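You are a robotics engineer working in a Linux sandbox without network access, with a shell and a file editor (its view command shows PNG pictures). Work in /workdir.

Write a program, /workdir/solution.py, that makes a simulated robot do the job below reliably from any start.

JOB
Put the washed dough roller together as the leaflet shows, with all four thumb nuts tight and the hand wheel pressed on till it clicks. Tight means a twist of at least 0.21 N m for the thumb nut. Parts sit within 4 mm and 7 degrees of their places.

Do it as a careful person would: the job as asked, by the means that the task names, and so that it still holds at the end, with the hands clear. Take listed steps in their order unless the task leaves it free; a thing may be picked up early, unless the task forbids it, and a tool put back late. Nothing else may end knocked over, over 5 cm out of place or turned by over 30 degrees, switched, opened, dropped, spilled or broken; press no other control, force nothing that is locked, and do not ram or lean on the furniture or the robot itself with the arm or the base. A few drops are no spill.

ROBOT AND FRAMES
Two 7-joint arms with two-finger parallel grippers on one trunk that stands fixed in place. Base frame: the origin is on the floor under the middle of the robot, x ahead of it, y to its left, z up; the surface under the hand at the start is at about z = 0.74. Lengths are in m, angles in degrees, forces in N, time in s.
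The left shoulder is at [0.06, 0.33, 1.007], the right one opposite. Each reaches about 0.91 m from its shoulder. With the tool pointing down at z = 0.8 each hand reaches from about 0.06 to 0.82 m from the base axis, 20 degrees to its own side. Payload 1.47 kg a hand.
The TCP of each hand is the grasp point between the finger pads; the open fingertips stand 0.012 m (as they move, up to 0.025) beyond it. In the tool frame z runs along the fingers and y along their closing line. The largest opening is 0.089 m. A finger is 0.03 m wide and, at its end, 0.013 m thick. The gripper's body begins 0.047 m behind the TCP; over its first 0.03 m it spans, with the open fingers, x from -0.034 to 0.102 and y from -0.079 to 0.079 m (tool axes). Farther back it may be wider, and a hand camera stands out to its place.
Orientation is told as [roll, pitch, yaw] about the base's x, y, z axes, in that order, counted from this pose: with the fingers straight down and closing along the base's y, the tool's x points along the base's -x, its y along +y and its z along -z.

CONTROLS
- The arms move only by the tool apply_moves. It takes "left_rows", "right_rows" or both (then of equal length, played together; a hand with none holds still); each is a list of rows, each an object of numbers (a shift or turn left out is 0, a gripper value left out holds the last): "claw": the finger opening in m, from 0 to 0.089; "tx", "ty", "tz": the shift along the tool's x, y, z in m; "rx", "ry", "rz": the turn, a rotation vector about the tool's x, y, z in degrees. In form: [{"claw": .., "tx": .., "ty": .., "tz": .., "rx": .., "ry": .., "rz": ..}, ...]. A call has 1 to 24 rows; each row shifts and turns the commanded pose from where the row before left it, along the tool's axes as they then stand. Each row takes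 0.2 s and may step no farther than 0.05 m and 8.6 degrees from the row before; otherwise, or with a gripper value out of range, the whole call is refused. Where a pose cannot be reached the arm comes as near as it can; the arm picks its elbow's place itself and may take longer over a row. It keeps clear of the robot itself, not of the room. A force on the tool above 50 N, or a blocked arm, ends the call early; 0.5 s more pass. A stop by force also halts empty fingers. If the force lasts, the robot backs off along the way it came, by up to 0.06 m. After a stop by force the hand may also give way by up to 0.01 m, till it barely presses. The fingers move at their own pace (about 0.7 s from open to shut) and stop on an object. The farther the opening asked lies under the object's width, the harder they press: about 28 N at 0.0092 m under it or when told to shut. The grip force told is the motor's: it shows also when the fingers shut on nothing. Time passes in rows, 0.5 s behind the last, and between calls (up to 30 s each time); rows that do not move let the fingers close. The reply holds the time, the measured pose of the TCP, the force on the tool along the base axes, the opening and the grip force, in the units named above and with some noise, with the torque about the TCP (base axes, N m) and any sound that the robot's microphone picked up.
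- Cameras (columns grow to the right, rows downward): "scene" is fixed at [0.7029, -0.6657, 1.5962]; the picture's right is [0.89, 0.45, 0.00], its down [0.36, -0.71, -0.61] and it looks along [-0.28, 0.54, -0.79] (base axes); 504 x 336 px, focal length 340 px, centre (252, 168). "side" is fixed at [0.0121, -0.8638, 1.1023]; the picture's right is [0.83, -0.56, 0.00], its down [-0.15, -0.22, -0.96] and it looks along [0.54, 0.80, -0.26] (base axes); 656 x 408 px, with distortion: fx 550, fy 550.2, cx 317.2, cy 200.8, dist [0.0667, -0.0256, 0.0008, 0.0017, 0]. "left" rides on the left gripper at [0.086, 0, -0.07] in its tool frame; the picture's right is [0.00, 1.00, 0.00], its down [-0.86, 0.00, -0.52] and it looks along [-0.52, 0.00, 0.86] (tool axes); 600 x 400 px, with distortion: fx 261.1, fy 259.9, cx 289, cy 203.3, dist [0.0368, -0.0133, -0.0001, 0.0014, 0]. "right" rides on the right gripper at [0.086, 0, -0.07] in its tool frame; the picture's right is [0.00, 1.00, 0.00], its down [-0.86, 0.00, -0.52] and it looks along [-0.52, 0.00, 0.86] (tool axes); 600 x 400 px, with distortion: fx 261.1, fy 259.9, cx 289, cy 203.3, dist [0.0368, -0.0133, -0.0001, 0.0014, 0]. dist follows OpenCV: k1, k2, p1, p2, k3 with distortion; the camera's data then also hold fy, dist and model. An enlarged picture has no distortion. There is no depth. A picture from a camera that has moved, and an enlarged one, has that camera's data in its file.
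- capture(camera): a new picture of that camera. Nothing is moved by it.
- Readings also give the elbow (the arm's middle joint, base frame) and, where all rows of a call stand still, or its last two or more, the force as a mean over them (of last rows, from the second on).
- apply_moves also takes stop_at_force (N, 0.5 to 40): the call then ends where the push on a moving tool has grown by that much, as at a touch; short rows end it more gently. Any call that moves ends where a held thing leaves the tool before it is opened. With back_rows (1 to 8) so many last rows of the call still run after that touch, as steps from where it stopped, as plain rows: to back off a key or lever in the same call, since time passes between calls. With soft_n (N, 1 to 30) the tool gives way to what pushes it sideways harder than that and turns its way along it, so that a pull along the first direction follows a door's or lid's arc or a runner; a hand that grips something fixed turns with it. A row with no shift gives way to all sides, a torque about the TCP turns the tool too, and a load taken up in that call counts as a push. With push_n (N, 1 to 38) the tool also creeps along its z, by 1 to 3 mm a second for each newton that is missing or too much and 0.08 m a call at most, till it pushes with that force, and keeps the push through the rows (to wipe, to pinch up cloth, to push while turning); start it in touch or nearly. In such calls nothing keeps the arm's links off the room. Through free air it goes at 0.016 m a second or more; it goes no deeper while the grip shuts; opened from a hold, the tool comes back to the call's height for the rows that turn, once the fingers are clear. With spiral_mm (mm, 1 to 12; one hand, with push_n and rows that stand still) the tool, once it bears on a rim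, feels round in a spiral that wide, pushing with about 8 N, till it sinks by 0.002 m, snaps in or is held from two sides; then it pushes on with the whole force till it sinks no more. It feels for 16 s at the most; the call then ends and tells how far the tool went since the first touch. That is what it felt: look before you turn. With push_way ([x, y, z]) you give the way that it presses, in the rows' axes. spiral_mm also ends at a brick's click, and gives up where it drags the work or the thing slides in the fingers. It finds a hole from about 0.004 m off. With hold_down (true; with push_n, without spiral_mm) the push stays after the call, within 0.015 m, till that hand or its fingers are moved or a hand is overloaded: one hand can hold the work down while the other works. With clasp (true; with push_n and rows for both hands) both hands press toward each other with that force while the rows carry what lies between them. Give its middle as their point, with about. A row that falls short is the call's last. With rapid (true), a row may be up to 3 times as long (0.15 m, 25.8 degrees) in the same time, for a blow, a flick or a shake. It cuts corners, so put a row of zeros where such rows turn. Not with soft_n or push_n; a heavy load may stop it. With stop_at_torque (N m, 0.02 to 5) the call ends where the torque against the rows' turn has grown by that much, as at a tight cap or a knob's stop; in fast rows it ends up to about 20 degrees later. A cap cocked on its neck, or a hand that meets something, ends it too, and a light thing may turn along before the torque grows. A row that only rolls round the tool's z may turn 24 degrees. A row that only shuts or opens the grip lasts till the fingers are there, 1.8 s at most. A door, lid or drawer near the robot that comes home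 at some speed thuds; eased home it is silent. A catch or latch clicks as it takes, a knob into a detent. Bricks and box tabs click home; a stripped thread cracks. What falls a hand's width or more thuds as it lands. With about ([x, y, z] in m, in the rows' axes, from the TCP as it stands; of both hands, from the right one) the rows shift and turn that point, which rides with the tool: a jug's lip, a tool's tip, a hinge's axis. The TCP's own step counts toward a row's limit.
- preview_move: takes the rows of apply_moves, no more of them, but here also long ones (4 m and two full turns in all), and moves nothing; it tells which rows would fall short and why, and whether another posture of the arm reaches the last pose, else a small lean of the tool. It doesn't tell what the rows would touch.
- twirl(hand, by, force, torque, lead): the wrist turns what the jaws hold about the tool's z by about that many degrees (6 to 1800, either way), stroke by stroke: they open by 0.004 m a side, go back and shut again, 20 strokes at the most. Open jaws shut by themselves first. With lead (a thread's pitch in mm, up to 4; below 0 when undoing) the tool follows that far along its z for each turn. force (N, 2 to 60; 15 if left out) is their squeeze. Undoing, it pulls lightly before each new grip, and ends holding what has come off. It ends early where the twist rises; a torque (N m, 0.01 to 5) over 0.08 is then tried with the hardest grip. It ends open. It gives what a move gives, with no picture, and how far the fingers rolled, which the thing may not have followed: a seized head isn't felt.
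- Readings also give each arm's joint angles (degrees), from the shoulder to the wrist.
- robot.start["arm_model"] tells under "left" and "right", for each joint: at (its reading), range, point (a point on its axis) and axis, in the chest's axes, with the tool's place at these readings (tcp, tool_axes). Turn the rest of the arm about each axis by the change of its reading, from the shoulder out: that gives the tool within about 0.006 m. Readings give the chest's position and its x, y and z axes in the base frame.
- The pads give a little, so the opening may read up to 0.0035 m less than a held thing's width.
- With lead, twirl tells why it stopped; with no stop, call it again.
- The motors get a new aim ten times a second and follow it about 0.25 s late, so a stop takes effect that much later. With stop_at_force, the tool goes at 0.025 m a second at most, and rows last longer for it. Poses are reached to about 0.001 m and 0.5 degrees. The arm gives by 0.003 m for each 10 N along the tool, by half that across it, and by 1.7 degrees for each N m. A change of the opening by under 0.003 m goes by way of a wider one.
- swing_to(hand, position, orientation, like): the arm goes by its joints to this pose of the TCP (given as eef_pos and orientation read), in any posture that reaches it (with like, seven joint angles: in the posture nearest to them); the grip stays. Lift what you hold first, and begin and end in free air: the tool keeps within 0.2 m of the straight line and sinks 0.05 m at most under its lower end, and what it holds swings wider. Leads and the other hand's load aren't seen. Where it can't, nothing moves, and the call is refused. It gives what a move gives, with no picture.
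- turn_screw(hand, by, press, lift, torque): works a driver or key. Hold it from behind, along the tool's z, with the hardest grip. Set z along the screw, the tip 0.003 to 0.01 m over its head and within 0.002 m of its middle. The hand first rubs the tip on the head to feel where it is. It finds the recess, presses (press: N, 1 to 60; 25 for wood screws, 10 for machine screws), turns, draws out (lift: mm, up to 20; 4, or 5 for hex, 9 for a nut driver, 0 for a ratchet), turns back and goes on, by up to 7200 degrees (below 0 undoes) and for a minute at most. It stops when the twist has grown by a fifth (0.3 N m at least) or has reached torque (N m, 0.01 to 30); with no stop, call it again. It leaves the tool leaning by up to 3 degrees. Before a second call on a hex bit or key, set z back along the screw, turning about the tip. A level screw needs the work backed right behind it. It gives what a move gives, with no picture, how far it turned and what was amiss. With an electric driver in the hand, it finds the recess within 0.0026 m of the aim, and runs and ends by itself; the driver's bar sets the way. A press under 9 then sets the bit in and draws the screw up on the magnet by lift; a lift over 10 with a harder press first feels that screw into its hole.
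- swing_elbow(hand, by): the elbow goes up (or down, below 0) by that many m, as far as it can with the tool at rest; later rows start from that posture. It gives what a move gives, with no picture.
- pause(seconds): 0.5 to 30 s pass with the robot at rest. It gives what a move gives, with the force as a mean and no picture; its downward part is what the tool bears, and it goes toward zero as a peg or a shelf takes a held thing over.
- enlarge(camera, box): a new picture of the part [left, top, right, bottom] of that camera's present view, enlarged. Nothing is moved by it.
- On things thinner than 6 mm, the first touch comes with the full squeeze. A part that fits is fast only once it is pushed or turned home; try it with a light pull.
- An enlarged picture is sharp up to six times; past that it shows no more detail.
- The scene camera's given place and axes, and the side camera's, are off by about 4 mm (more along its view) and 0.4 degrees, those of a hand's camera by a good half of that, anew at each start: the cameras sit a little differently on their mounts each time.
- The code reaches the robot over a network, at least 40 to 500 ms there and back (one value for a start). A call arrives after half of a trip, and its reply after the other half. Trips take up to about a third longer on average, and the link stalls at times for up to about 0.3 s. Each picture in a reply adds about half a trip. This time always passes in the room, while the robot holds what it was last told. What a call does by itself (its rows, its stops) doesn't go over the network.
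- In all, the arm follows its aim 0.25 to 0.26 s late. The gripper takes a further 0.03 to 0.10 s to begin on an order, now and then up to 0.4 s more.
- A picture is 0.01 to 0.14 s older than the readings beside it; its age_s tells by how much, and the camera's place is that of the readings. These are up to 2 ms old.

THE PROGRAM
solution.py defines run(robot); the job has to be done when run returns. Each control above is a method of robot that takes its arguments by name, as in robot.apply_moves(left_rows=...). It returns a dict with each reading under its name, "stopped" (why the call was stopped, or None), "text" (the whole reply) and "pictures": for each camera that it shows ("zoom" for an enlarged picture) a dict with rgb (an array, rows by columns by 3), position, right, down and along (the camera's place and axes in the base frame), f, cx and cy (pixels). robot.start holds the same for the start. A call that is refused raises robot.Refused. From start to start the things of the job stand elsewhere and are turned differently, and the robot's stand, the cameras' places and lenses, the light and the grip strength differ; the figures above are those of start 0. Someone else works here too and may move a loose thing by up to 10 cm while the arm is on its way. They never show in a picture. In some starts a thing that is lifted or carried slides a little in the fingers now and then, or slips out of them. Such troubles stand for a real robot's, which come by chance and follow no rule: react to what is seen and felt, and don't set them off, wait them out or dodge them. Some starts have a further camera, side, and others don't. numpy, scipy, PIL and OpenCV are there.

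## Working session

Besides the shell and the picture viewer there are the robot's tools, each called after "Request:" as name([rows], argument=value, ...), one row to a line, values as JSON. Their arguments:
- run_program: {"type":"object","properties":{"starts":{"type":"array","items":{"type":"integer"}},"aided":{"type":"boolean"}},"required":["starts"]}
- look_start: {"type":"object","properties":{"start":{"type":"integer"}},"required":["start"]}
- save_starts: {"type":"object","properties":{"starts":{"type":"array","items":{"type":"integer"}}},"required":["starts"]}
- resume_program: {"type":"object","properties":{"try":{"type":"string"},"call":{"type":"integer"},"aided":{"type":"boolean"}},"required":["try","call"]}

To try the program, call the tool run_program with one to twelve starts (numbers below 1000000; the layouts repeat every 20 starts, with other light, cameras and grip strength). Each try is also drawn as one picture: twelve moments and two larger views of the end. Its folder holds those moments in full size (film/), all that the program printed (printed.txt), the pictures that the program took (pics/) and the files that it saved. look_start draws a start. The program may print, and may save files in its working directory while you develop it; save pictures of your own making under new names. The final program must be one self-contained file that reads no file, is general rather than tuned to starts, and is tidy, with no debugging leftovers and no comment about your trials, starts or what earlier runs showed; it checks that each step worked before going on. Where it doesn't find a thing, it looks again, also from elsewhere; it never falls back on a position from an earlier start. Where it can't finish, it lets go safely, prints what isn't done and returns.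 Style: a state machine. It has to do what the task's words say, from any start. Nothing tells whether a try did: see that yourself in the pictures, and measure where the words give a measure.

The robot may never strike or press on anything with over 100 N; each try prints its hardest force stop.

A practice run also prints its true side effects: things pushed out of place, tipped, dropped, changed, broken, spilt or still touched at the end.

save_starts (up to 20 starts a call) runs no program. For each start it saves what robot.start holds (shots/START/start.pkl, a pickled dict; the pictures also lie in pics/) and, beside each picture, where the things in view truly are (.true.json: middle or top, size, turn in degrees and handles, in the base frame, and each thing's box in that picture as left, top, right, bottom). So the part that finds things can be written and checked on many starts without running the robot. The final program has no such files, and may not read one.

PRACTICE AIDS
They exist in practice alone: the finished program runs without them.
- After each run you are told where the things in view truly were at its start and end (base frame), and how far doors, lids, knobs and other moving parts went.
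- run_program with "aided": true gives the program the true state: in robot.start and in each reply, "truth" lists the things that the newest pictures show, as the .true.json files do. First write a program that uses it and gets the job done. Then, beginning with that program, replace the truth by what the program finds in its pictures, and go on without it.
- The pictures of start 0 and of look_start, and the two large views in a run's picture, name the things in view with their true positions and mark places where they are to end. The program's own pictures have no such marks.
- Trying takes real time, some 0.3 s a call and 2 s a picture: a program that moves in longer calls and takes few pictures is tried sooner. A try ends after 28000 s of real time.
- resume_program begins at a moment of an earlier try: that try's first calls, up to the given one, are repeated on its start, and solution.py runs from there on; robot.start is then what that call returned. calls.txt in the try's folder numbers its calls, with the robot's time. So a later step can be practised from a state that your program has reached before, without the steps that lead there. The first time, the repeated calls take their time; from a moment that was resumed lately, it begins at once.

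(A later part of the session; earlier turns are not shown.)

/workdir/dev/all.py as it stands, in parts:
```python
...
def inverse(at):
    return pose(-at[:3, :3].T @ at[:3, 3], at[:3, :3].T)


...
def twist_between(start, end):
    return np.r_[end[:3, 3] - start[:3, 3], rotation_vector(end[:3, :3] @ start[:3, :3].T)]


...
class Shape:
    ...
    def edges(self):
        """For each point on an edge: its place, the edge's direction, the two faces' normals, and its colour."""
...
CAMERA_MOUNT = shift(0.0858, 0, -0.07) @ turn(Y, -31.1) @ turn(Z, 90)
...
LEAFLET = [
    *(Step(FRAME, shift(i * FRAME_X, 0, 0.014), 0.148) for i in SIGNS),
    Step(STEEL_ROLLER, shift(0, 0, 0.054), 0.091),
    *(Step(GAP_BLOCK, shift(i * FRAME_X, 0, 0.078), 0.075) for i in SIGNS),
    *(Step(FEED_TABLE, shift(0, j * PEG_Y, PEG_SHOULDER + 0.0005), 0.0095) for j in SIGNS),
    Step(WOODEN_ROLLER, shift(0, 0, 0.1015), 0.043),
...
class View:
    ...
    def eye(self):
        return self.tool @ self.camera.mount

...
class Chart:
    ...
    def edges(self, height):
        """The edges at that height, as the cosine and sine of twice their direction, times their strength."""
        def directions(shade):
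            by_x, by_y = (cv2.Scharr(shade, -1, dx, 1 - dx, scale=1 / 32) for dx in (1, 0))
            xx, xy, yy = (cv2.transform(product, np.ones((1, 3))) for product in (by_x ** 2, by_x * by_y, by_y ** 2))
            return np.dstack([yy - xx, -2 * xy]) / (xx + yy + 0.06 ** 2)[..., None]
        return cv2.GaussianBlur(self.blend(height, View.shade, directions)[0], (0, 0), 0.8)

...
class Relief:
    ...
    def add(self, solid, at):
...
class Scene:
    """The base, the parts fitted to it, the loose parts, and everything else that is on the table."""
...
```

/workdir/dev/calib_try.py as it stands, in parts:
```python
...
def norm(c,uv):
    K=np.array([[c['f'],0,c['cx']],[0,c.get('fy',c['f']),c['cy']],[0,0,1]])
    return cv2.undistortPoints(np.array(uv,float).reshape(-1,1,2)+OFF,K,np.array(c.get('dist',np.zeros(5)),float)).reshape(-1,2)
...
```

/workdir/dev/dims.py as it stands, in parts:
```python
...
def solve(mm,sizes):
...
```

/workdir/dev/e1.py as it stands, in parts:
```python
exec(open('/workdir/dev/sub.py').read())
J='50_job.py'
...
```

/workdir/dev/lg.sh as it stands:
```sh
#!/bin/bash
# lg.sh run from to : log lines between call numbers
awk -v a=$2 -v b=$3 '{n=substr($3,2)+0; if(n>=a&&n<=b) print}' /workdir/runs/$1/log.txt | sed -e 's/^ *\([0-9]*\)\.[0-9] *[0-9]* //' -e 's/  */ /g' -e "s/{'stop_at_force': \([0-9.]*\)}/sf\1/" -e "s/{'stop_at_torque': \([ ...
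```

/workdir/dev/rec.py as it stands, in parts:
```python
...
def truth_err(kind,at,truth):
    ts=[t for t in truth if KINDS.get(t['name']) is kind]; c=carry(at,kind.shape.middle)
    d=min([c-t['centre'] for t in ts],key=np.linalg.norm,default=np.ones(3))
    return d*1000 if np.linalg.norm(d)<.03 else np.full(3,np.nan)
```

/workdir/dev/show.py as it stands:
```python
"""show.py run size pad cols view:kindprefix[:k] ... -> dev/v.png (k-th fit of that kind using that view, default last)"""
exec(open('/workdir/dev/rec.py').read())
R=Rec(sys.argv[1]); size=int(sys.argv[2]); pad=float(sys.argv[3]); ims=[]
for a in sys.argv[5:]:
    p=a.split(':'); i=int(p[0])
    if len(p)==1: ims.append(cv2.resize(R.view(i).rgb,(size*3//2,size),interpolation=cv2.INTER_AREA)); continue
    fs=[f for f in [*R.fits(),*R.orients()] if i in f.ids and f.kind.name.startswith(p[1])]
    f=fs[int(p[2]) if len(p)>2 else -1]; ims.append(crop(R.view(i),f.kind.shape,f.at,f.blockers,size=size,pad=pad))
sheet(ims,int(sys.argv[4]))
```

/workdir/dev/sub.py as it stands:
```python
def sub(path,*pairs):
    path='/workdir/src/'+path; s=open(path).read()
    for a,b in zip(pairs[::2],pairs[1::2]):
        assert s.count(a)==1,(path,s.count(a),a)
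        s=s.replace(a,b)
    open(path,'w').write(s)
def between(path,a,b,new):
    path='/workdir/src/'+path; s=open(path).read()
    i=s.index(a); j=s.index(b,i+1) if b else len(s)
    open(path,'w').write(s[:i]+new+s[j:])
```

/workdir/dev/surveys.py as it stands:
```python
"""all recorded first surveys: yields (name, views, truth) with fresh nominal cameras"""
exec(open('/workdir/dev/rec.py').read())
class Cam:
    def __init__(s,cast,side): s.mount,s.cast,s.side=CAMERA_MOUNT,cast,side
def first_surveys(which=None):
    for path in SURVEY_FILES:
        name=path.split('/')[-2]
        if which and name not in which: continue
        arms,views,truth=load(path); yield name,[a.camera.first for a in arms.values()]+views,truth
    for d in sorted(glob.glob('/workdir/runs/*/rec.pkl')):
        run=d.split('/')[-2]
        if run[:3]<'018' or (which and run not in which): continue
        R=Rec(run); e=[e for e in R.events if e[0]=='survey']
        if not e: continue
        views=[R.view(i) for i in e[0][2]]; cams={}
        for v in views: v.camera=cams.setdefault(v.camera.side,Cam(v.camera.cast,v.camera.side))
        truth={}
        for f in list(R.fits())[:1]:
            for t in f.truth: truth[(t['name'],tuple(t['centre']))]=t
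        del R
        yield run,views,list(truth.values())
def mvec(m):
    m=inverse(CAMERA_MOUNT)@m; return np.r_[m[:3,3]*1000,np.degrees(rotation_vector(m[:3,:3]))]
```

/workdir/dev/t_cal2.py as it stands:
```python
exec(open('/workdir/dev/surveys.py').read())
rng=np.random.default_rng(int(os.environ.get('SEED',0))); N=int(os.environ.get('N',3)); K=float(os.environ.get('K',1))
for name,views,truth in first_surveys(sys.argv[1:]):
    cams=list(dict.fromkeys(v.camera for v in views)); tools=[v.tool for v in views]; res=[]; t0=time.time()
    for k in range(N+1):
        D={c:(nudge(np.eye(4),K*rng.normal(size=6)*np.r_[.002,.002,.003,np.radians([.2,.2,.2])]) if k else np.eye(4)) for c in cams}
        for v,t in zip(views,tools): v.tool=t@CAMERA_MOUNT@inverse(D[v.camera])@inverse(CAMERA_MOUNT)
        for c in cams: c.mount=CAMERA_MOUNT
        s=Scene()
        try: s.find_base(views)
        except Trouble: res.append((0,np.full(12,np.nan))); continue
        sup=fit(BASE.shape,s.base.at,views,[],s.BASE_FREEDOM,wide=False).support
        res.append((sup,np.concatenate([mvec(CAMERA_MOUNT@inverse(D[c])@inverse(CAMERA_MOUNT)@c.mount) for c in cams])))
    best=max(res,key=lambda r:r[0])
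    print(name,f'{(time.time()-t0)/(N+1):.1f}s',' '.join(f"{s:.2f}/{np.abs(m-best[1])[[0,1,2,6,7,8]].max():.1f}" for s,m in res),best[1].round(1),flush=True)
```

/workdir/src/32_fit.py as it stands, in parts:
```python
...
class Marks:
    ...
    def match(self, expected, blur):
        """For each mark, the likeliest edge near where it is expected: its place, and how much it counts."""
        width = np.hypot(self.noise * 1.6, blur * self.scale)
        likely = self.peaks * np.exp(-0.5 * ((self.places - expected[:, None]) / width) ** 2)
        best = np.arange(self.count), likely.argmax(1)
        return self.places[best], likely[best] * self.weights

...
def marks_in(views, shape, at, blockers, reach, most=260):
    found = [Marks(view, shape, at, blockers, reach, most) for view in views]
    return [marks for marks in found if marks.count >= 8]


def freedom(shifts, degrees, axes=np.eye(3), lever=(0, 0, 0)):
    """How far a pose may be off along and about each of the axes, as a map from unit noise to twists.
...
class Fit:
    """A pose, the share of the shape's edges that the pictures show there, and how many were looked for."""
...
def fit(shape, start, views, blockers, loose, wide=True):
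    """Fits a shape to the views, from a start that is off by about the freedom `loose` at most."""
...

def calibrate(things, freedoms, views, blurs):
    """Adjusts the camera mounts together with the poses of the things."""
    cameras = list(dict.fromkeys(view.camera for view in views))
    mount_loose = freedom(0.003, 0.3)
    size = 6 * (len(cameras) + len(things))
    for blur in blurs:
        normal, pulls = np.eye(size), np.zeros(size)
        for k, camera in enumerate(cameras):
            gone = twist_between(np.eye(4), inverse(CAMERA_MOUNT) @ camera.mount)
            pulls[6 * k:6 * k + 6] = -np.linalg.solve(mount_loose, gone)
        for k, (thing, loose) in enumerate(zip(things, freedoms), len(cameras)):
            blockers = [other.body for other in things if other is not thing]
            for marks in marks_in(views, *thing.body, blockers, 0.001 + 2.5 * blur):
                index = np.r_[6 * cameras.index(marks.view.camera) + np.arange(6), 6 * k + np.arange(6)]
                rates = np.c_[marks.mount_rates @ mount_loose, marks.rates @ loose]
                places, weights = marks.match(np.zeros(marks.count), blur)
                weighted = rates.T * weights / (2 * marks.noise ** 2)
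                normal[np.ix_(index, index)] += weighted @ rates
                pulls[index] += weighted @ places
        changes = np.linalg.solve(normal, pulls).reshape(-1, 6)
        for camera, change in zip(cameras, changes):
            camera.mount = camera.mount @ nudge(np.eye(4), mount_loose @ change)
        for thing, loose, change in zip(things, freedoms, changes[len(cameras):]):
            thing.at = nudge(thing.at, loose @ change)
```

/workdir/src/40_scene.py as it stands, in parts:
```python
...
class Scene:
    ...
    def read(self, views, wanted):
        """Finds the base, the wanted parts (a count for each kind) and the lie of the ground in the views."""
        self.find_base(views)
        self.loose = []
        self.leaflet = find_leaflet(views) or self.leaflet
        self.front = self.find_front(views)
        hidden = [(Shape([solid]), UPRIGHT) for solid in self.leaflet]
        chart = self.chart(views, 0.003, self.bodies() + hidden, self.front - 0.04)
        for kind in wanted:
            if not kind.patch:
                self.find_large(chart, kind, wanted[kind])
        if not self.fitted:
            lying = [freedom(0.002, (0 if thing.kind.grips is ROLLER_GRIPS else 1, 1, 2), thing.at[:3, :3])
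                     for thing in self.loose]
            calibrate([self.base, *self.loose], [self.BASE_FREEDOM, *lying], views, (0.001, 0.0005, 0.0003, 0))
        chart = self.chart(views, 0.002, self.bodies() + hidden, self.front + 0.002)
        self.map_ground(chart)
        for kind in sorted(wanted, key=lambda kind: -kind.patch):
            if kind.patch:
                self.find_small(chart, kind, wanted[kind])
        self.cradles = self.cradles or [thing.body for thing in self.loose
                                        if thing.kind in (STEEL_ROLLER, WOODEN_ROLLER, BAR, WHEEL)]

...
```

```bash
cd /workdir && sed -i "s#'src/#'#" /tmp/e.py && python3 /tmp/e.py && timeout 570 python3 dev/t_cal2.py
```

```text
009_start10 3.6s 0.56/0.0 0.56/0.0 0.56/0.0 0.56/0.0 [ 1.1 -0.3  1.2 -0.  -0.1  0.1  0.3 -0.1 -6.3 -0.  -0.1  0. ]
009_start11 3.7s 0.59/0.1 0.59/0.1 0.59/0.0 0.59/0.1 [ 1.5 -0.1 -1.4  0.2 -0.2 -0.1 -0.5 -1.  -1.1 -0.1  0.  -0.1]
009_start12 3.4s 0.50/0.0 0.50/0.1 0.50/0.1 0.50/0.1 [-0.9 -1.1 -0.9  0.1 -0.1 -0.2 -0.4  2.8 -5.3  0.1 -0.1 -0.1]
009_start15 3.6s 0.60/0.1 0.60/0.0 0.60/0.0 0.60/0.1 [ 2.6  0.3 -0.4  0.  -0.1  0.1  0.7  2.7 -4.2  0.2 -0.   0.1]
009_start18 3.7s 0.59/0.0 0.59/0.1 0.59/0.0 0.59/0.1 [-0.4  1.5 -1.9  0.2  0.2  0.3  0.8  0.7 -0.2 -0.2  0.1  0.2]
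009_start19 3.8s 0.59/0.0 0.59/0.0 0.59/0.1 0.59/0.0 [-0.1 -0.6 -0.9  0.  -0.3 -0.  -1.1  2.7  0.1  0.1  0.2  0.1]
009_start4 3.3s 0.61/0.0 0.61/0.0 0.61/0.1 0.61/0.0 [-0.8 -0.6 -2.8  0.1 -0.1 -0.1 -0.3  1.1 -3.9  0.2 -0.   0.1]
009_start6 3.4s 0.57/0.1 0.57/0.1 0.57/0.0 0.57/0.1 [-0.7  0.7 -0.3  0.2 -0.1  0.  -2.   1.  -2.3 -0.   0.   0.1]
009_start7 3.3s 0.58/0.0 0.58/0.1 0.58/0.1 0.58/0.0 [ 1.   0.3 -1.8  0.  -0.1  0.1 -1.1  1.   1.9  0.2  0.1  0.1]
009_start8 3.5s 0.60/0.1 0.60/0.1 0.60/0.0 0.60/0.2 [ 0.3  0.3  0.9  0.2 -0.1  0.  -0.9  1.1 -2.2  0.1  0.  -0.1]
018_start0 3.3s 0.62/0.0 0.62/0.0 0.62/0.1 0.62/0.1 [ 1.1  2.6  0.7 -0.1  0.2 -0.2  2.2  3.  -3.   0.  -0.  -0.3]
018_start10 3.5s 0.55/0.0 0.55/0.0 0.55/0.0 0.55/0.1 [ 1.5  0.3  0.9 -0.  -0.1  0.1 -0.   0.4 -6.2  0.  -0.  -0. ]
018_start19 2.8s 0.59/0.1 0.59/0.1 0.59/0.0 0.59/0.1 [-0.  -0.6 -0.7  0.  -0.3 -0.  -1.   2.6  0.4  0.1  0.2  0.2]
018_start4 3.3s 0.58/0.1 0.58/0.0 0.58/0.1 0.58/0.0 [-0.7  0.1 -2.8  0.2 -0.1 -0.2 -0.6  1.3 -4.   0.2  0.   0.1]
020_start1 3.3s 0.59/0.0 0.59/0.0 0.59/0.1 0.59/0.0 [-0.6 -0.5 -0.3 -0.1  0.1 -0.1  2.   2.6 -1.5 -0.1 -0.1  0.4]
020_start19 3.4s 0.58/0.0 0.58/0.0 0.58/0.0 0.58/0.0 [-0.1 -0.5 -0.7  0.  -0.3 -0.  -1.4  2.9  0.4  0.2  0.3  0.1]
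020_start2 3.5s 0.61/0.1 0.61/0.0 0.61/0.0 0.61/0.0 [ 2.4 -1.6 -5.5  0.2  0.1 -0.2 -1.7  2.3 -0.  -0.1  0.1  0.1]
020_start3 3.6s 0.60/0.1 0.60/0.1 0.60/0.2 0.60/0.0 [ 0.2  0.3 -1.3  0.2 -0.1  0.1 -0.6 -0.4  2.  -0.   0.1 -0.2]
```

```bash
cd /workdir && cat > /tmp/e.py <<'E'
exec(open('/workdir/dev/sub.py').read())
between('32_fit.py','def calibrate(things','        changes = np.linalg.solve','''def calibrate(things, freedoms, views, rounds):
    """Adjusts the camera mounts together with the poses of the things.

    Each round has a reach, within which every view first finds the things by itself, and a blur for their edges.
    """
    cameras = list(dict.fromkeys(view.camera for view in views))
    mount_loose = freedom(0.003, 0.3)
    size = 6 * (len(cameras) + len(things))
    for reach, blur in rounds:
        normal, pulls = np.eye(size), np.zeros(size)
        for k, camera in enumerate(cameras):
            gone = twist_between(np.eye(4), inverse(CAMERA_MOUNT) @ camera.mount)
            pulls[6 * k:6 * k + 6] = -np.linalg.solve(mount_loose, gone)
        for (k, thing), view in itertools.product(enumerate(things), views):
            shape, blockers = thing.kind.shape, [other.body for other in things if other is not thing]
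            index = np.add.outer([6 * cameras.index(view.camera), 6 * (len(cameras) + k)], range(6)).ravel()
            seen = fit(shape, thing.at, [view], blockers, freedom(reach, 1)) if reach else Fit(thing.at, 1)
            for marks in marks_in([view], shape, seen.at, blockers, 0.001 + 2.5 * blur):
                rates = np.c_[marks.mount_rates @ mount_loose, marks.rates @ freedoms[k]]
                places, weights = marks.match(np.zeros(marks.count), blur)
                weighted = rates.T * weights * min(seen.support / 0.55, 1) ** 8 / (2 * marks.noise ** 2)
                normal[np.ix_(index, index)] += weighted @ rates
                pulls[index] += weighted @ (places + marks.rates @ twist_between(thing.at, seen.at))
''')
sub('40_scene.py','(0.007, 0.005, 0.003, 0.001, 0.0005))','[(0.008, 0), (0.006, 0), (0.003, 0), (0, 0.001), (0, 0.0005)])',
 'views, (0.001, 0.0005, 0.0003, 0))','views, [(0, 0.001), (0, 0.0005), (0, 0.0003), (0, 0)])')
E
cat dev/sub.py; python3 /tmp/e.py && sed -n 150,190p src/32_fit.py && SEED=1 K=2 timeout 570 python3 dev/t_cal2.py
```

```text
def sub(path,*pairs):
    path='/workdir/src/'+path; s=open(path).read()
    for a,b in zip(pairs[::2],pairs[1::2]):
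        assert s.count(a)==1,(path,s.count(a),a)
        s=s.replace(a,b)
    open(path,'w').write(s)
def between(path,a,b,new):
    path='/workdir/src/'+path; s=open(path).read()
    i=s.index(a); j=s.index(b,i+1) if b else len(s)
    open(path,'w').write(s[:i]+new+s[j:])
    return max(fits, key=lambda found: found.support)


def steady_or_shifted(shape, start, view, blockers, narrow, wide):
    """The fit within the narrow freedom, unless the view clearly shows the shape elsewhere within the wide one."""
    steady, shifted = fit(shape, start, [view], blockers, narrow, wide=False), fit(shape, start, [view], blockers, wide)
    return shifted if shifted.support > 1.2 * steady.support + 0.03 else steady


def calibrate(things, freedoms, views, rounds):
    """Adjusts the camera mounts together with the poses of the things.

    Each round has a reach, within which every view first finds the things by itself, and a blur for their edges.
    """
    cameras = list(dict.fromkeys(view.camera for view in views))
    mount_loose = freedom(0.003, 0.3)
    size = 6 * (len(cameras) + len(things))
    for reach, blur in rounds:
        normal, pulls = np.eye(size), np.zeros(size)
        for k, camera in enumerate(cameras):
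            gone = twist_between(np.eye(4), inverse(CAMERA_MOUNT) @ camera.mount)
            pulls[6 * k:6 * k + 6] = -np.linalg.solve(mount_loose, gone)
        for (k, thing), view in itertools.product(enumerate(things), views):
            shape, blockers = thing.kind.shape, [other.body for other in things if other is not thing]
            index = np.add.outer([6 * cameras.index(view.camera), 6 * (len(cameras) + k)], range(6)).ravel()
            seen = fit(shape, thing.at, [view], blockers, freedom(reach, 1)) if reach else Fit(thing.at, 1)
            for marks in marks_in([view], shape, seen.at, blockers, 0.001 + 2.5 * blur):
                rates = np.c_[marks.mount_rates @ mount_loose, marks.rates @ freedoms[k]]
                places, weights = marks.match(np.zeros(marks.count), blur)
                weighted = rates.T * weights * min(seen.support / 0.55, 1) ** 8 / (2 * marks.noise ** 2)
                normal[np.ix_(index, index)] += weighted @ rates
                pulls[index] += weighted @ (places + marks.rates @ twist_between(thing.at, seen.at))
        changes = np.linalg.solve(normal, pulls).reshape(-1, 6)
        for camera, change in zip(cameras, changes):
            camera.mount = camera.mount @ nudge(np.eye(4), mount_loose @ change)
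        for thing, loose, change in zip(things, freedoms, changes[len(cameras):]):
            thing.at = nudge(thing.at, loose @ change)
009_start10 3.5s 0.56/0.0 0.56/0.1 0.56/0.0 0.56/0.2 [ 1.1 -0.4  1.2 -0.1 -0.1  0.1  0.4 -0.1 -6.2 -0.  -0.1  0. ]
009_start11 3.6s 0.59/0.1 0.59/0.0 0.59/0.0 0.59/0.2 [ 1.5 -0.1 -1.4  0.2 -0.2 -0.1 -0.5 -1.  -1.1 -0.1  0.  -0.1]
009_start12 3.1s 0.50/0.0 0.50/0.1 0.50/0.1 0.50/0.0 [-0.9 -1.1 -0.9  0.1 -0.1 -0.2 -0.5  2.8 -5.3  0.1 -0.1 -0. ]
009_start15 3.1s 0.60/0.0 0.60/0.0 0.60/0.1 0.60/0.0 [ 2.6  0.3 -0.3  0.  -0.1  0.1  0.7  2.7 -4.2  0.2 -0.   0.1]
009_start18 3.6s 0.59/0.0 0.59/0.1 0.59/0.0 0.59/0.1 [-0.3  1.5 -1.9  0.2  0.2  0.3  0.9  0.6 -0.2 -0.3  0.1  0.2]
009_start19 3.7s 0.59/0.1 0.59/0.3 0.59/0.0 0.59/0.3 [-0.1 -0.5 -0.8  0.  -0.3 -0.  -1.2  2.5  0.   0.1  0.2  0.2]
009_start4 3.5s 0.61/0.1 0.61/0.1 0.61/0.0 0.61/0.1 [-0.7 -0.6 -2.8  0.1 -0.1 -0.1 -0.4  1.  -3.9  0.2 -0.   0.1]
009_start6 3.5s 0.57/0.1 0.57/0.0 0.57/0.1 0.57/0.2 [-0.7  0.7 -0.4  0.2 -0.1  0.  -2.   1.1 -2.3 -0.   0.   0.1]
009_start7 3.6s 0.58/0.0 0.58/0.1 0.58/0.1 0.58/0.1 [ 1.   0.3 -1.8  0.  -0.1  0.1 -1.1  1.1  1.9  0.2  0.1  0.1]
009_start8 3.6s 0.60/0.1 0.60/0.0 0.60/0.1 0.60/0.0 [ 0.3  0.3  1.   0.3 -0.1  0.  -0.9  1.1 -2.2  0.1  0.  -0.1]
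018_start0 3.5s 0.62/0.0 0.62/0.1 0.62/0.1 0.62/0.1 [ 1.1  2.6  0.7 -0.1  0.2 -0.3  2.2  3.  -3.   0.  -0.  -0.3]
018_start10 3.4s 0.55/0.0 0.55/0.1 0.55/0.1 0.55/0.1 [ 1.4  0.3  0.9 -0.  -0.1  0.1 -0.1  0.4 -6.1  0.  -0.  -0. ]
018_start19 3.5s 0.59/0.1 0.60/0.0 0.59/0.1 0.59/0.2 [-0.  -0.5 -0.8  0.  -0.3 -0.  -1.   2.7  0.4  0.2  0.2  0.2]
018_start4 3.6s 0.58/0.1 0.58/0.1 0.58/0.0 0.58/0.1 [-0.6  0.  -2.8  0.2 -0.1 -0.2 -0.5  1.3 -4.   0.2  0.   0.1]
020_start1 3.0s 0.59/0.0 0.59/0.1 0.59/0.1 0.59/0.1 [-0.6 -0.5 -0.3 -0.1  0.1 -0.1  2.   2.6 -1.5 -0.1 -0.1  0.4]
020_start19 3.1s 0.58/0.2 0.58/0.0 0.58/0.1 0.58/0.1 [-0.1 -0.5 -0.7  0.  -0.3 -0.  -1.5  2.7  0.3  0.1  0.3  0.1]
020_start2 3.4s 0.61/0.0 0.61/0.3 0.61/0.2 0.61/0.3 [ 2.4 -1.6 -5.5  0.2  0.1 -0.2 -1.9  2.5 -0.2 -0.1  0.1  0.1]
020_start3 3.4s 0.60/0.1 0.60/0.2 0.60/0.3 0.60/0.0 [ 0.3  0.3 -1.3  0.2 -0.1  0.1 -0.7 -0.2  2.   0.   0.2 -0.2]
```

```bash
cd /workdir && cat > dev/t_scene2.py <<'E'
exec(open('/workdir/dev/surveys.py').read())
for name,views,truth in first_surveys(sys.argv[1:]):
    s=Scene(); t0=time.time(); wanted=collections.Counter(st.kind for st in LEAFLET)
    s.read(views,wanted)
    miss=wanted-collections.Counter(t.kind for t in s.loose)
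    def e(t):
        d=truth_err(t.kind,t.at,truth); return f"{t.kind.name[:2]}{np.linalg.norm(d):.1f}"
    print(name,f'{time.time()-t0:.0f}s','MISSING %s'%{k.name:n for k,n in miss.items()} if miss else '',' '.join(e(t) for t in [s.base]+s.loose),flush=True)
E
timeout 570 python3 dev/t_scene2.py
```

```text
009_start10 20s  ba0.7 si0.7 si0.6 st1.0 fe0.5 fe0.8 wo1.3 to1.7 to1.1 ha14.7 thnan th2.7 thnan th4.3 ga4.7 ga1.8 to6.1 to0.5
009_start11 22s  ba0.6 si0.9 si1.1 st1.5 fe0.4 fe0.7 wo0.8 to0.3 to0.4 ha18.2 thnan thnan th2.7 th2.6 ga0.5 ga1.9 to4.9 to1.3
009_start12 22s  ba0.6 si0.8 si0.7 st1.2 fe0.3 fe0.5 wo1.2 to0.7 to1.0 ha18.3 thnan th4.9 th4.3 thnan ga1.7 ga1.1 to1.5 to0.5
009_start15 23s  ba0.5 si0.1 si0.3 st1.4 fe0.5 fe1.0 wo1.4 to1.0 to1.0 ha18.2 th1.2 thnan th4.1 thnan ga2.1 ga0.5 to2.1 to2.7
009_start18 25s  ba0.8 si0.5 si0.5 st1.5 fe0.4 fe0.6 wo1.4 to1.5 to0.8 ha19.3 thnan thnan th3.8 th6.9 ga1.6 ga3.6 to1.6 to1.5
009_start19 27s  ba0.3 si0.6 si0.7 st0.6 fe0.4 fe0.6 wo0.6 to0.8 to0.7 ha17.6 thnan th1.3 thnan th3.2 ga0.5 ga0.5 to1.8 to4.5
009_start4 26s  ba0.4 si0.5 si0.6 st0.7 fe0.5 fe0.8 wo0.7 to1.1 to0.4 ha17.4 thnan th2.6 th2.3 thnan ga0.6 ga2.6 to0.8 to0.6
009_start6 25s  ba0.4 si0.8 si1.1 st1.3 fe0.4 fe0.6 wo1.1 to0.5 to0.7 ha19.7 th3.4 th3.4 thnan thnan ga1.4 ga0.9 to2.5 to1.2
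009_start7 23s  ba0.5 si0.5 si0.5 st1.1 fe1.0 fe0.2 wo1.2 to1.0 to0.9 ha18.6 thnan th4.0 thnan th5.8 ga0.6 ga0.9 to0.9 to1.4
009_start8 24s  ba0.4 si0.5 si0.7 st1.1 fe0.4 fe0.4 wo1.2 to1.3 to0.9 ha19.0 th1.9 thnan th1.6 thnan ga1.8 ga8.4 to1.1 to0.5
018_start0 21s  ba0.3 si0.3 si0.4 st1.5 fe0.5 fe0.6 wo1.4 to0.6 to0.8 ha16.0 th2.2 thnan th3.1 thnan ga5.9 ga1.2 to1.5 to1.8
018_start10 21s  ba0.3 si1.0 si1.0 st0.9 fe0.5 fe0.7 wo0.7 to0.8 to1.3 ha15.9 thnan thnan th3.9 th4.2 ga8.8 ga1.8 to6.3 to0.5
018_start19 24s  ba0.4 si0.3 si0.5 st1.1 fe0.2 fe0.5 wo0.6 to0.9 to0.7 ha18.7 th1.4 thnan thnan th3.1 ga0.5 ga1.5 to1.1 to4.2
018_start4 25s  ba0.5 si0.5 si0.7 st1.0 fe0.5 fe0.8 wo1.0 to1.2 to0.3 ha17.4 th2.6 th2.3 thnan thnan ga0.6 ga2.2 to1.5 to0.8
020_start1 22s  ba0.6 si0.5 si0.7 st0.9 fe0.1 fe0.4 wo0.9 to1.0 to0.9 ha17.7 thnan th1.6 thnan th5.5 ga9.0 ga0.7 to2.5 to1.6
020_start19 22s  ba0.5 si0.3 si0.7 st1.1 fe0.5 fe0.6 wo1.3 to1.2 to1.2 ha18.7 th1.4 thnan thnan th4.6 ga0.5 ga1.5 to1.8 to4.3
020_start2 21s  ba0.2 si0.5 si0.6 st0.4 fe0.5 fe0.1 wo1.4 to0.5 to0.8 ha18.7 thnan thnan th5.1 th1.1 ga2.4 ga3.1 to1.5 to4.5
020_start3 22s  ba0.4 si0.9 si1.0 st1.1 fe0.4 fe0.7 wo0.7 to0.7 to0.6 ha18.6 thnan thnan th4.8 th0.9 ga1.6 ga9.4 to2.6 to0.8
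```

```bash
cd /workdir && python3 dev/brief.py 020_start1 020_start2 020_start3 020_start19; grep -n "TROUBLE" runs/020_start1/log.txt; W=170 dev/lg.sh 020_start1 425 470
```

```text
020_start1 sfe:0.8/0.9 sfe:0.8/1.4 srr:0.7/0.9 gbk:0.7/1.2 gbk:0.7/1.0 fte:0.7/1.0 fte:0.7/1.1 wrr:0.7/1.3 tbk:0.7/0.7 tbk:0.7/2.0 tbr:0.7/1.1 tbr:0.8/0.5 tnt:0.7/1.2 tnt*3:0.6/0.6 !#444:carry ('thumb nut keeps shifting in fingers') down S tnt:0.6/0.1 tnt*5:0.7/0.3 hwl:0.6/1.7
020_start2 sfe*5: !#43:insert ('side frame cannot be brought home in this grip') down S REF sfe:0.8/1.0 !#95:choose ('no side frame is to be seen') S sfe:0.8/1.3 srr:0.7/1.7 down gbk:0.7/1.3 gbk:0.7/0.4 fte:0.7/1.3 fte:0.8/1.2 wrr:0.5/3.7,0.5/1.4,0.5/5.6,0.5/9.4,0.2/3.6,0.2/5.0,0.2/3.0,0.2/1.2,0.2/4.7,0.1/3.1,0.1/4.8 tbk:0.8/0.5 tbk:0.6/1.7 tbr:0.7/0.5 tbr*3:0.7/1.5 tnt:0.7/0.6 tnt:0.7/0.9 tnt:0.7/0.6 tnt:0.7/0.8 hwl:0.7/2.0
020_start3 sfe:0.8/1.5 sfe:0.8/1.4 srr:0.6/1.3 gbk:0.7/1.4 gbk:0.7/0.2 fte:0.8/1.3 fte:0.7/1.3 wrr:0.5/1.2 tbk:0.6/1.5 tbk:0.7/1.0 tbr:0.8/0.9 tbr:0.7/0.6 tnt:0.7/0.9 tnt:0.7/0.4 tnt:0.6/1.1 tnt:0.7/0.5 hwl:0.6/2.5
020_start19 sfe:0.8/1.0 sfe:0.8/1.1 srr:0.7/1.0 gbk:0.7/1.1 gbk:0.7/0.9 fte:0.8/1.2 fte:0.8/0.8 wrr:0.5/3.2 tbk:0.6/0.9 tbk:0.7/1.0 tbr*3:0.8/0.7 tbr*3:0.7/1.3 tnt*3:0.6/1.9 tnt:0.7/0.9 REF !#441:choose ('right hand did not get there (out of reach)') S tnt:0.7/0.4 REF !#523:choose ('right hand did not get there (out of reach)') S tnt:0.7/0.3 hwl:0.6/1.9
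594:  902.4  1403 #444 TROUBLE carry Trouble('the thumb nut keeps shifting in the fingers')
#425 fit check thumb nut v[79, 80] sup 0.63 n 165 d[0. -0.2 0.6] r[-0.1 -0.6 0.2] err [0.3 0.3 0.9]
#425 CHOOSE thumb nut
#426 r swing p[301.7 -291. 958.4] o(0.1 -0.2 173.9) F[-0.4 0. -0.6] w44.3 
#428 r swing p[219.1 -407.8 936.8] o(-0.2 -0.1 133.8) F[0.8 -0.4 0.1] w44.3 
#429 orient thumb nut v[81, 82] sup 0.65 n 167 d[-1.3 -3. -0.1] z[0.1 0. 10. ] err - 0.7s
#429 PLAN thumb nut
#430 plan right cost 0.5 grip p[0. 0. 28.2] z[0. 0. -1.] w0.03 open 0.048 pick 0.1 goal [-85. 36. 147.] 0.2s
#430 PICK thumb nut
#431 r swing p[349.1 -364.9 833.7] o(0. 0.5 -119.5) F[-0.5 -0.2 0.2] w44.3 
#432 r 3r p[347.2 -364. 823.4] o(0.5 0.3 -119.6) F[0.2 0. 0.1] w48.3 
#433 fit pick thumb nut v[83, 81, 82] sup 0.61 n 250 d[0.1 0.1 -0.4] r[-0.2 0.1 -0.4] err -
#433 fit pick thumb nut v[83] sup 0.63 n 83 d[0.2 0.2 0.1] r[-0.5 0.4 0. ] err -
#434 r 8r sf5 p[350.6 -363.7 775.2] o(0.5 0.3 -120.1) F[0.3 0.1 0.2] w48.3 
#435 r 6r sf5 p[348.9 -365.2 768.5] o(0.1 0.5 -120.1) F[0.1 0.4 -0.6] w48.3 
#436 r 1r p[349. -365.2 768.5] o(0.1 0.5 -120.1) F[-0.1 0.1 0.1] w29.1 
#437 r 6r p[349.8 -364. 791.6] o(0.1 0.5 -120.1) F[-0.2 0.2 -0.2] w29.1 
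#437 CARRY thumb nut
#438 r 7r p[349.9 -365.6 923.8] o(0.1 0.5 -120.1) F[-0.5 0.2 0.4] w29.1 
#439 r swing p[579.5 70.1 952.5] o(0. -0.1 -137.9) F[0.6 0.1 0.3] w29.1 
#440 fit measure thumb nut v[84] sup 0.69 n 77 d[-0.2 -0.1 0.1] r[-0.3 0.3 0. ] err -
#440 fit measure thumb nut v[84] sup 0.69 n 78 d[-0.4 -0.3 -0.1] r[-0.7 0.6 0. ] err -
#440 fit measure base v[84] sup 0.45 n 49 d[-0.2 -0.2 -0. ] r[0. 0. -0.1] err [-0.3 0.2 -0.2]
#440 fit measure base v[84] sup 0.47 n 49 d[-0.7 0.5 -0. ] r[0. 0. -0.7] err [-0.9 1. -0.2]
#441 r swing p[580.1 70.3 952.5] o(-0.1 0.5 -153.4) F[0.7 -0.2 -0.1] w29.1 
#442 fit measure thumb nut v[85] sup 0.66 n 78 d[-0. -0.1 0. ] r[-0.2 0.3 0. ] err -
#442 fit measure thumb nut v[85] sup 0.67 n 78 d[-0.1 -0.1 -0.1] r[-0.4 0.5 0. ] err -
#442 fit measure base v[85] sup 0.39 n 48 d[-0.3 -0.2 -0. ] r[0. 0. -0.] err [-0.4 0.3 -0.2]
#442 fit measure base v[85] sup 0.48 n 48 d[-1.6 0.9 0. ] r[0. 0. -0.9] err [-1.7 1.4 -0.2]
#443 r swing p[579.9 69.7 951.8] o(-0.1 0.6 -138.2) F[-0.3 0.3 -0.8] w29.1 
#444 fit measure thumb nut v[86] sup 0.69 n 77 d[-0. 0. -0.] r[-0. -0. 0.] err -
#444 fit measure thumb nut v[86] sup 0.69 n 78 d[-0. 0. -0.] r[-0.2 -0.1 0. ] err -
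#444 fit measure base v[86] sup 0.49 n 49 d[-0.4 -0.3 -0. ] r[0. 0. -0.] err [-0.6 0.2 -0.2]
#444 fit measure base v[86] sup 0.48 n 49 d[-1.6 1.1 0. ] r[0. 0. -1.2] err [-1.8 1.6 -0.2]
#444 TROUBLE carry Trouble('the thumb nut keeps shifting in the fingers')
#444 SET_DOWN thumb nut
#445 r swing p[349.1 -365.4 931.9] o(0.2 1.3 -120.1) F[0. -0.1 0.1] w29.1 
#446 r 6r p[348.1 -364.7 824.1] o(0.3 1. -120.1) F[0.4 -0.3 -0.3] w29.1 
#447 r 7r sf3 p[349.5 -365.2 779.5] o(0.3 1. -119.7) F[0.3 -0.2 -0.1] w29.1 
#448 r 14r sf3 p[347.8 -365.2 768.7] o(0. 1.1 -120. ) F[1.3 -0.5 0.1] w29.1 STOP
#449 r 1r p[347.8 -365.2 768.6] o(0. 1.1 -120. ) F[0.5 0.1 0. ] w39.3 
#450 r 7r p[348.6 -364.6 812.8] o(0. 1.1 -120. ) F[-0.4 0.2 0.5] w39.3 
#450 RECOVER thumb nut
#451 r 16r p[349.2 -365.1 1010.9] o(0. 1.1 -120. ) F[-0. -0.3 0.4] w39.3 
#451 SURVEY thumb nut
#452 r swing p[607.7 -205. 1047.7] o(-0.1 -8. -80.1) F[0.8 0.1 0.2] w39.3 
#453 r 1r p[608.2 -204.4 1048.1] o(-0.1 -8. -80.1) F[-0.1 -0. -0.2] w88.9 
#455 r swing p[403.1 -301.1 1054.7] o(0. 7.9 -150. ) F[-0.4 -0.7 -0.6] w88.9 
#457 r swing p[398.8 -29.2 1054.8] o(0. 4.8 120. ) F[0. -0.1 0.3] w88.9 
#459 r swing p[558.1 69.2 1055.5] o(0.1 5.2 160. ) F[0.4 0.7 -0.1] w88.9 
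#461 r swing p[602. 17.3 1041.9] o(0.2 -12. -50.1) F[0. 0.2 -0.1] w88.9 
#463 r 24r p[242.3 -499.7 1082.4] o(-0.2 0. -163.3) F[0.1 -0.1 -0.2] w88.9 
#464 l swing p[608.1 380.6 1047.9] o(-0.1 -8. 80.1) F[0.4 -0.8 -0.7] w29.3 
#465 l 1r p[608. 380.8 1048. ] o(-0.1 -8. 80.1) F[0.1 -0.3 -0. ] w88.8 
#467 l swing p[403.2 477.6 1054.5] o(-0.2 8. 150.1) F[-0.4 0.5 0.3] w88.8 
#469 l swing p[398.9 206.2 1055.8] o(0. 5. -120.) F[0.8 -0.4 0.5] w88.8 
```

```bash
cd /workdir && grep -n " INSERT " runs/020_start1/log.txt | tail -5; grep -n " INSERT " runs/020_start19/log.txt | tail -8;  grep -n " INSERT top bar" runs/020_start2/log.txt
```

```text
464:  660.4   906 #343 INSERT thumb nut
524:  779.2  1140 #393 INSERT thumb nut
645: 1002.0  1534 #492 INSERT thumb nut
710: 1120.7  1737 #541 INSERT thumb nut
782: 1253.0  1976 #597 INSERT hand wheel
351:  550.8   756 #259 INSERT top block
384:  592.6   819 #282 INSERT top bar
426:  640.6   885 #311 INSERT top bar
474:  709.8   990 #347 INSERT thumb nut
545:  860.5  1284 #405 INSERT thumb nut
630: 1050.9  1584 #484 INSERT thumb nut
714: 1236.0  1876 #563 INSERT thumb nut
776: 1375.2  2113 #615 INSERT hand wheel
488:  752.8  1041 #361 INSERT top bar
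520:  789.6  1092 #383 INSERT top bar
```

```bash
cd /workdir && W=150 dev/lg.sh 020_start1 391 406 | cut -c1-150; echo; W=150 dev/lg.sh 020_start1 540 560; echo;  W=150 dev/lg.sh 020_start19 279 295
```

```text
#391 r 7r p[469. -241.4 944. ] o(0. -1. -165.1) F[-0.6 -0.3 0.1] w29.3 
#392 r swing p[400.2 105.4 953.4] o(-0.1 -0.1 -123.5) F[-0.8 0.1 -0.2] w29.3 
#393 fit measure thumb nut v[77] sup 0.70 n 83 d[-0.1 -0.2 0.2] r[-0.1 0. 0. ] err [-0.1 -0.6 -0.3]
#393 fit measure thumb nut v[77] sup 0.70 n 82 d[-0.2 -0.3 0.1] r[-0.3 0. 0. ] err [-0.1 -0.7 -0.3]
#393 fit measure base v[77] sup 0.68 n 41 d[-0.1 0. -0. ] r[0. 0. 0.1] err [-0.2 0.5 -0.2]
#393 fit measure base v[77] sup 0.70 n 43 d[-0.2 0.1 -0. ] r[0. 0. 0.3] err [-0.3 0.6 -0.2]
#393 INSERT thumb nut
#394 r 5r sf5 p[399.1 106.3 935.9] o(0.1 0.3 -122.9) F[0.1 -0.2 -0. ] w29.3 
#395 r 11r sf5 p[398.8 107.1 927. ] o(0.1 0.3 -123.4) F[0.3 0. 0.2] w29.3 STOP
#396 r 9r {'stop_at_force': np.float64(12.2)} p[398.8 106.9 942.2] o(-0.1 -0.1 -123.4) F[-0.1 -0.2 -0. ] w29.3 
#397 fit measure thumb nut v[78] sup 0.69 n 77 d[-0. -0. 0.] r[-0.2 0.1 -0. ] err [-0.3 -0. -0.7]
#397 fit measure thumb nut v[78] sup 0.70 n 80 d[0. -0. 0.1] r[-0.3 0.1 -0. ] err [-0.2 0. -0.6]
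#397 fit measure base v[78] sup 0.74 n 34 d[0.1 0.1 -0. ] r[0. 0. 0.1] err [-0.1 0.6 -0.2]
#397 fit measure base v[78] sup 0.76 n 34 d[0.1 0.3 -0. ] r[0. 0. 0.3] err [-0.1 0.7 -0.2]
#398 r 4r sf5 p[399.4 106.3 933.8] o(0.1 0.3 -123.3) F[-0.1 0.1 -0.1] w29.3 
#399 r 10r sf5 p[399.2 105.6 923.3] o(-0.1 0.1 -123.3) F[-2.1 -2.4 0.9] w29.3 STOP
#399 TIGHTEN thumb nut
#400 r 8r st0.12 p[399.3 105.7 922.8] o(-0.1 -0.2 82.5) F[-2.8 -1.6 0.8] w29.3 
#401 r 14r p[399.2 105.7 923.4] o(0.3 -0.2 18.8) F[-0.4 -0.3 -0.5] w37.5 
#402 r 3r p[399.1 106.8 921.9] o(0.2 -0.1 18.8) F[0.1 -0.2 -0.2] w37.5 
#403 r 14r st0.12 p[399.4 106.1 920.8] o(0.1 0. 87.1) F[-2.4 -3.7 2.9] w29.4 
#404 r 14r p[399.6 108. 921. ] o(0.1 -0.2 18.6) F[0.9 0.7 -0.2] w37.4 
#405 r 3r p[399.4 105.8 920.8] o(0. 0.3 18.3) F[0.2 -0.1 0.1] w37.4 
#406 r 14r st0.12 p[399.5 105.9 919.9] o(0. -0.1 87.7) F[2.4 2.3 1.3] w30.2 

#540 r swing p[580.2 70.4 953. ] o(0. -0.6 161.8) F[0.3 -0.6 0.3] w29.5 
#541 fit measure thumb nut v[108] sup 0.70 n 84 d[-0. 0. -0.1] r[-0. -0.1 -0. ] err -
#541 fit measure thumb nut v[108] sup 0.70 n 84 d[-0.2 0.1 -0.2] r[0. -0. 0.] err -
#541 fit measure base v[108] sup 0.50 n 61 d[-0.1 -0.1 -0.1] r[0. 0. 0.] err [-0. 0.1 -0.2]
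#541 fit measure base v[108] sup 0.47 n 63 d[-1.6 1.2 -0. ] r[0. 0. -1.1] err [-1.6 1.4 -0.2]
#541 INSERT thumb nut
#542 r 5r sf5 p[581.3 69.4 933.7] o(0. -0.6 161.9) F[0.1 -0.1 -0.4] w29.5 
#543 r 3r p[580.5 70.1 934.7] o(-0.3 -1.1 161.9) F[0.4 -0.3 0.2] w29.5 
#544 r 10r sf5 p[581.2 71.5 926.9] o(0.4 -0.9 161.9) F[-0.7 -0.6 -0.5] w29.5 STOP
#545 r 8r {'stop_at_force': np.float64(12.0)} p[580.3 70.2 941.8] o(0. -0.7 161.9) F[-0.1 0.3 -0.1] w29.5 
#546 fit measure thumb nut v[109] sup 0.72 n 84 d[-0. -0. -0.1] r[-0. -0.1 -0. ] err -
#546 fit measure thumb nut v[109] sup 0.71 n 84 d[-0.1 0. -0.1] r[0. -0.1 0. ] err -
#546 fit measure base v[109] sup 0.55 n 54 d[-0.2 -0. -0. ] r[0. 0. 0.1] err [-0.1 0.2 -0.2]
#546 fit measure base v[109] sup 0.58 n 50 d[-1.6 1.6 -0. ] r[0. 0. -1.2] err [-1.6 1.8 -0.2]
#547 r 4r sf5 p[581.6 70.1 934.5] o(-0.3 -1.1 161.4) F[-0.1 -0.2 -0.5] w29.5 
#548 r 3r p[581.6 70.2 934.4] o(-0.3 -1.1 161.9) F[0.1 0.1 -0.2] w29.5 
#549 r 3r p[580.7 71.1 933.3] o(0. -0.7 161.9) F[-0.4 -0.3 0. ] w29.5 
#550 r 3r p[580.1 70.5 934.8] o(0. -0.7 161.9) F[-0.2 -0.1 -0. ] w29.5 
#551 r 3r p[580.5 69.6 934.6] o(0. -0.7 161.9) F[-0.1 0.2 0.1] w29.5 
#552 r 10r sf5 p[581.8 70.9 926.6] o(0.2 -1.4 161.4) F[-0.9 -0.1 0.9] w29.5 STOP
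#553 r 9r {'stop_at_force': np.float64(12.9)} p[580.3 70.3 941.4] o(0. -0.6 161.9) F[-0.2 -0.1 0. ] w29.5 
#554 fit measure thumb nut v[110] sup 0.73 n 84 d[-0.1 0. -0.1] r[0. 0. -0.] err -
#554 fit measure thumb nut v[110] sup 0.73 n 84 d[-0.3 0.1 -0.3] r[0.1 0.2 -0. ] err -
#554 fit measure base v[110] sup 0.54 n 55 d[-0.2 -0. -0. ] r[0. 0. 0.1] err [-0.1 0.2 -0.2]
#554 fit measure base v[110] sup 0.57 n 50 d[-1.6 1.4 -0. ] r[0. 0. -1.1] err [-1.5 1.6 -0.2]
#555 r 4r sf5 p[581.7 68.5 934.4] o(-0.3 -1.1 161.9) F[0.1 0. -0.4] w29.5 
#556 r 10r sf5 p[580.6 70.3 923.4] o(-0.2 -0.5 161.8) F[2.9 2.3 0.6] w29.2 STOP
#556 TIGHTEN thumb nut
#557 r 5r st0.12 p[580.8 70.8 923.3] o(0.7 0.1 66.6) F[1.7 3.1 -2.1] w29.2 
#558 r 14r p[581.2 69.4 922.9] o(0.3 0.5 1.8) F[0.4 -0.1 0.5] w37.8 
#559 r 3r p[581. 71.6 922.9] o(0.3 0.5 1.5) F[-0.1 0.1 0.4] w37.8 
#560 r 3r p[579.8 70.1 922.9] o(-0.1 0.2 1.5) F[0.3 0. -0.1] w37.8 

#279 l 6r p[518.2 543.5 806.9] o(-2.2 -0.5 -92.1) F[-0.2 0.2 -0.5] w20.0 
#279 CARRY top bar
#280 l 7r p[519. 542.2 930.3] o(-2. -0.4 -92.1) F[-0.1 -0.1 -0.1] w20.0 
#281 l swing p[435.4 229.6 950.7] o(-0.1 0. 176.9) F[0.4 0. 0. ] w20.0 
#282 fit measure top bar v[61] sup 0.77 n 168 d[-0. -0. -0.] r[-0. 0. -0.] err [-1.6 0.2 -1.7]
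#282 fit measure top bar v[61] sup 0.77 n 168 d[-0. -0. -0.] r[-0.2 0. -0. ] err [-1.6 0.2 -1.7]
#282 fit measure base v[61] sup 0.64 n 43 d[0.1 -0.1 -0. ] r[0. 0. -0.1] err [0.1 -0.3 -0.5]
#282 fit measure base v[61] sup 0.64 n 43 d[0.1 -0.1 -0. ] r[0. 0. -0.2] err [0.2 -0.3 -0.5]
#282 INSERT top bar
#283 l 5r sf5 p[436.1 232.8 933.2] o(-0.1 0. 177. ) F[-0.2 0. -0.6] w20.0 
#284 l 3r p[435.5 229.9 932.7] o(-0.1 0. 177. ) F[0.2 0.2 -0.2] w20.0 
#285 l 3r p[435.6 229.9 932.7] o(-0.1 0. 177. ) F[0.2 0.5 -0.5] w20.0 
#286 l 3r p[435.2 231. 933.6] o(-0.1 0.1 177. ) F[0.1 0.2 -0.5] w20.0 
#287 l 19r sf5 p[436.1 229.4 925.2] o(0.1 0. 177.3) F[-0.8 0.6 1.5] w20.0 STOP
#288 l 8r {'stop_at_force': np.float64(13.5)} p[435.4 232.3 938.5] o(0.1 0.1 177.3) F[-0. -0. -0.6] w20.0 
#289 fit measure top bar v[62] sup 0.78 n 168 d[0.1 -0. 0.1] r[-0. -0.1 -0. ] err [-0.8 0.3 -1.1]
#289 fit measure top bar v[62] sup 0.78 n 168 d[0.1 -0.1 0.2] r[-0.3 -0.1 -0. ] err [-0.8 0.3 -1. ]
#289 fit measure base v[62] sup 0.64 n 42 d[0. 0.1 -0. ] r[0. 0. -0.1] err [0.1 -0.1 -0.5]
#289 fit measure base v[62] sup 0.65 n 43 d[0. 0.1 -0. ] r[0. 0. -0.3] err [0. -0.1 -0.5]
#290 l 4r sf5 p[434.6 230.2 933.6] o(0.1 0.1 176.8) F[0.1 0.1 -0.4] w20.0 
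#291 l 3r p[435.4 230.6 932.3] o(-0.3 -0.1 176.8) F[-0.1 0.3 -0.6] w20.0 
#292 l 16r sf5 p[435.3 230.8 903.2] o(-0.1 -0.6 177.3) F[-0.6 -0.3 0. ] w20.0 STOP
#292 RELEASE top bar
#293 l 1r p[435.3 230.8 903.2] o(-0.1 -0.6 177.3) F[0. 0. -0.] w29.2 
#294 l 7r p[435.4 229.8 940.7] o(-0.1 -0.3 177.3) F[0. -0. 0.2] w29.2 
#294 CHECK top bar
#295 l 3r p[435.9 230.3 948.9] o(-0.1 -0.3 177.3) F[0. 0. -0.3] w29.2 
```

```bash
cd /workdir && grep -h "fit check wooden" runs/020_start*/log.txt runs/018_start*/log.txt | cut -c1-190; python3 dev/show.py 020_start19 480 .1 2 $(grep -h "fit check wooden" runs/020_start19/log.txt | head -1 | sed -e 's/.*v\[\([0-9]*\), \([0-9]*\)\].*/\1:wood \2:wood/')
```

```text
  452.9   606 #222   fit check wooden roller v[46, 47] sup 0.67 n 307 d[ 1.3  0.1 -0.3] r[-0.7  0.7  0.2] err [ 1.1  0.6 -1. ] yaw -0.1 tilt 1.0/90
  463.0   628 #214   fit check wooden roller v[46, 47] sup 0.49 n 324 d[-0.4  0.2  3.2] r[ 1.5 -0.4 -0.5] err [0.6 2.  3.2] yaw -0.5 tilt 1.5/90
  629.9   873 #293   fit check wooden roller v[72, 73] sup 0.49 n 334 d[-0.5  1.1  3.5] r[ 1.3 -1.5 -0.5] err [0.8 2.3 3.9] yaw -0.5 tilt 2.0/90
  635.9   882 #297   fit check wooden roller v[72, 73, 74, 75] sup 0.48 n 625 d[-1.  -0.8 -0.5] r[-0.8 -0.  -0.4] err [ 0.2  0.4 -0.1] yaw -0.5 tilt 0.8/90
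  635.9   882 #297   fit check wooden roller v[72, 73, 74, 75] sup 0.49 n 625 d[-1.1 -0.8 -5.4] r[-0.8 -2.9 -0.3] err [0.2 0.4 0. ] yaw -0.4 tilt 3.1/90
  635.9   882 #297   fit check wooden roller v[72, 73, 74, 75] sup 0.47 n 626 d[-1.3 -0.2 -9.3] r[ 0.2  1.9 -0.1] err [-0.   1.   1.1] yaw -0.2 tilt 1.9/90
  635.9   882 #297   fit check wooden roller v[72, 73, 74, 75] sup 0.22 n 620 d[ 0.3 -1.9 -3. ] r[-3.3  1.5  0. ] err [ 1.5 -0.7 12.4] yaw 0.0 tilt 3.6/90
  635.9   882 #297   fit check wooden roller v[72, 73, 74, 75] sup 0.22 n 625 d[ 0.2 -1.7 -4.7] r[-3.   3.8  0.3] err [ 1.4 -0.5 15.7] yaw 0.4 tilt 4.8/90
  635.9   883 #297   fit check wooden roller v[72, 73, 74, 75] sup 0.22 n 647 d[ 1.4 -0.3 -2.6] r[-1.5  0.   0.4] err [ 2.7  0.9 22.9] yaw 0.4 tilt 1.5/90
  635.9   883 #297   fit check wooden roller v[72, 73, 74, 75] sup 0.16 n 666 d[-0.3  0.1 -1.2] r[-1.8 -1.7 -0.1] err [ 0.9  1.3 29.2] yaw -0.2 tilt 2.5/90
  635.9   883 #297   fit check wooden roller v[72, 73, 74, 75] sup 0.16 n 672 d[-0.5  0.4 -4.7] r[-0.7  0.8  0.1] err -
  635.9   883 #297   fit check wooden roller v[72, 73, 74, 75] sup 0.13 n 670 d[-2.2  0.2 -2.2] r[-2.6 -1.7 -1.9] err -
  635.9   883 #297   fit check wooden roller v[72, 73, 74, 75] sup 0.14 n 684 d[-0.7 -0.  -4.7] r[ 3.5  0.1 -0.9] err -
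  391.2   552 #201   fit check wooden roller v[47, 48] sup 0.52 n 320 d[0.7 0.6 0.8] r[2.  0.9 0.4] err [-0.2  0.1  0.2] yaw 0.4 tilt 2.2/90
  447.9   693 #196   fit check wooden roller v[47, 48] sup 0.60 n 305 d[ 1.1  0.3 -0.2] r[ 1.  -0.7 -0. ] err [-0.1 -0.3 -1.3] yaw -0.5 tilt 1.2/90
  539.9   875 #269   fit check wooden roller v[56, 57] sup 0.58 n 302 d[ 0.6  0.4 -0.3] r[ 0.4 -0.4 -0.4] err [ 0.4 -0.8 -1.1] yaw -0.0 tilt 0.5/90
  525.2   829 #234   fit check wooden roller v[47, 48] sup 0.58 n 313 d[-0.9  0.6  0.3] r[0.1 2.7 0.3] err [0.7 0.3 0.5] yaw 0.3 tilt 2.7/90
  539.7   849 #231   fit check wooden roller v[50, 51] sup 0.54 n 269 d[0.5 0.5 0.6] r[ 0.  -2.3 -0.3] err [-0.  -0.7  0.7] yaw 0.3 tilt 2.3/90
```

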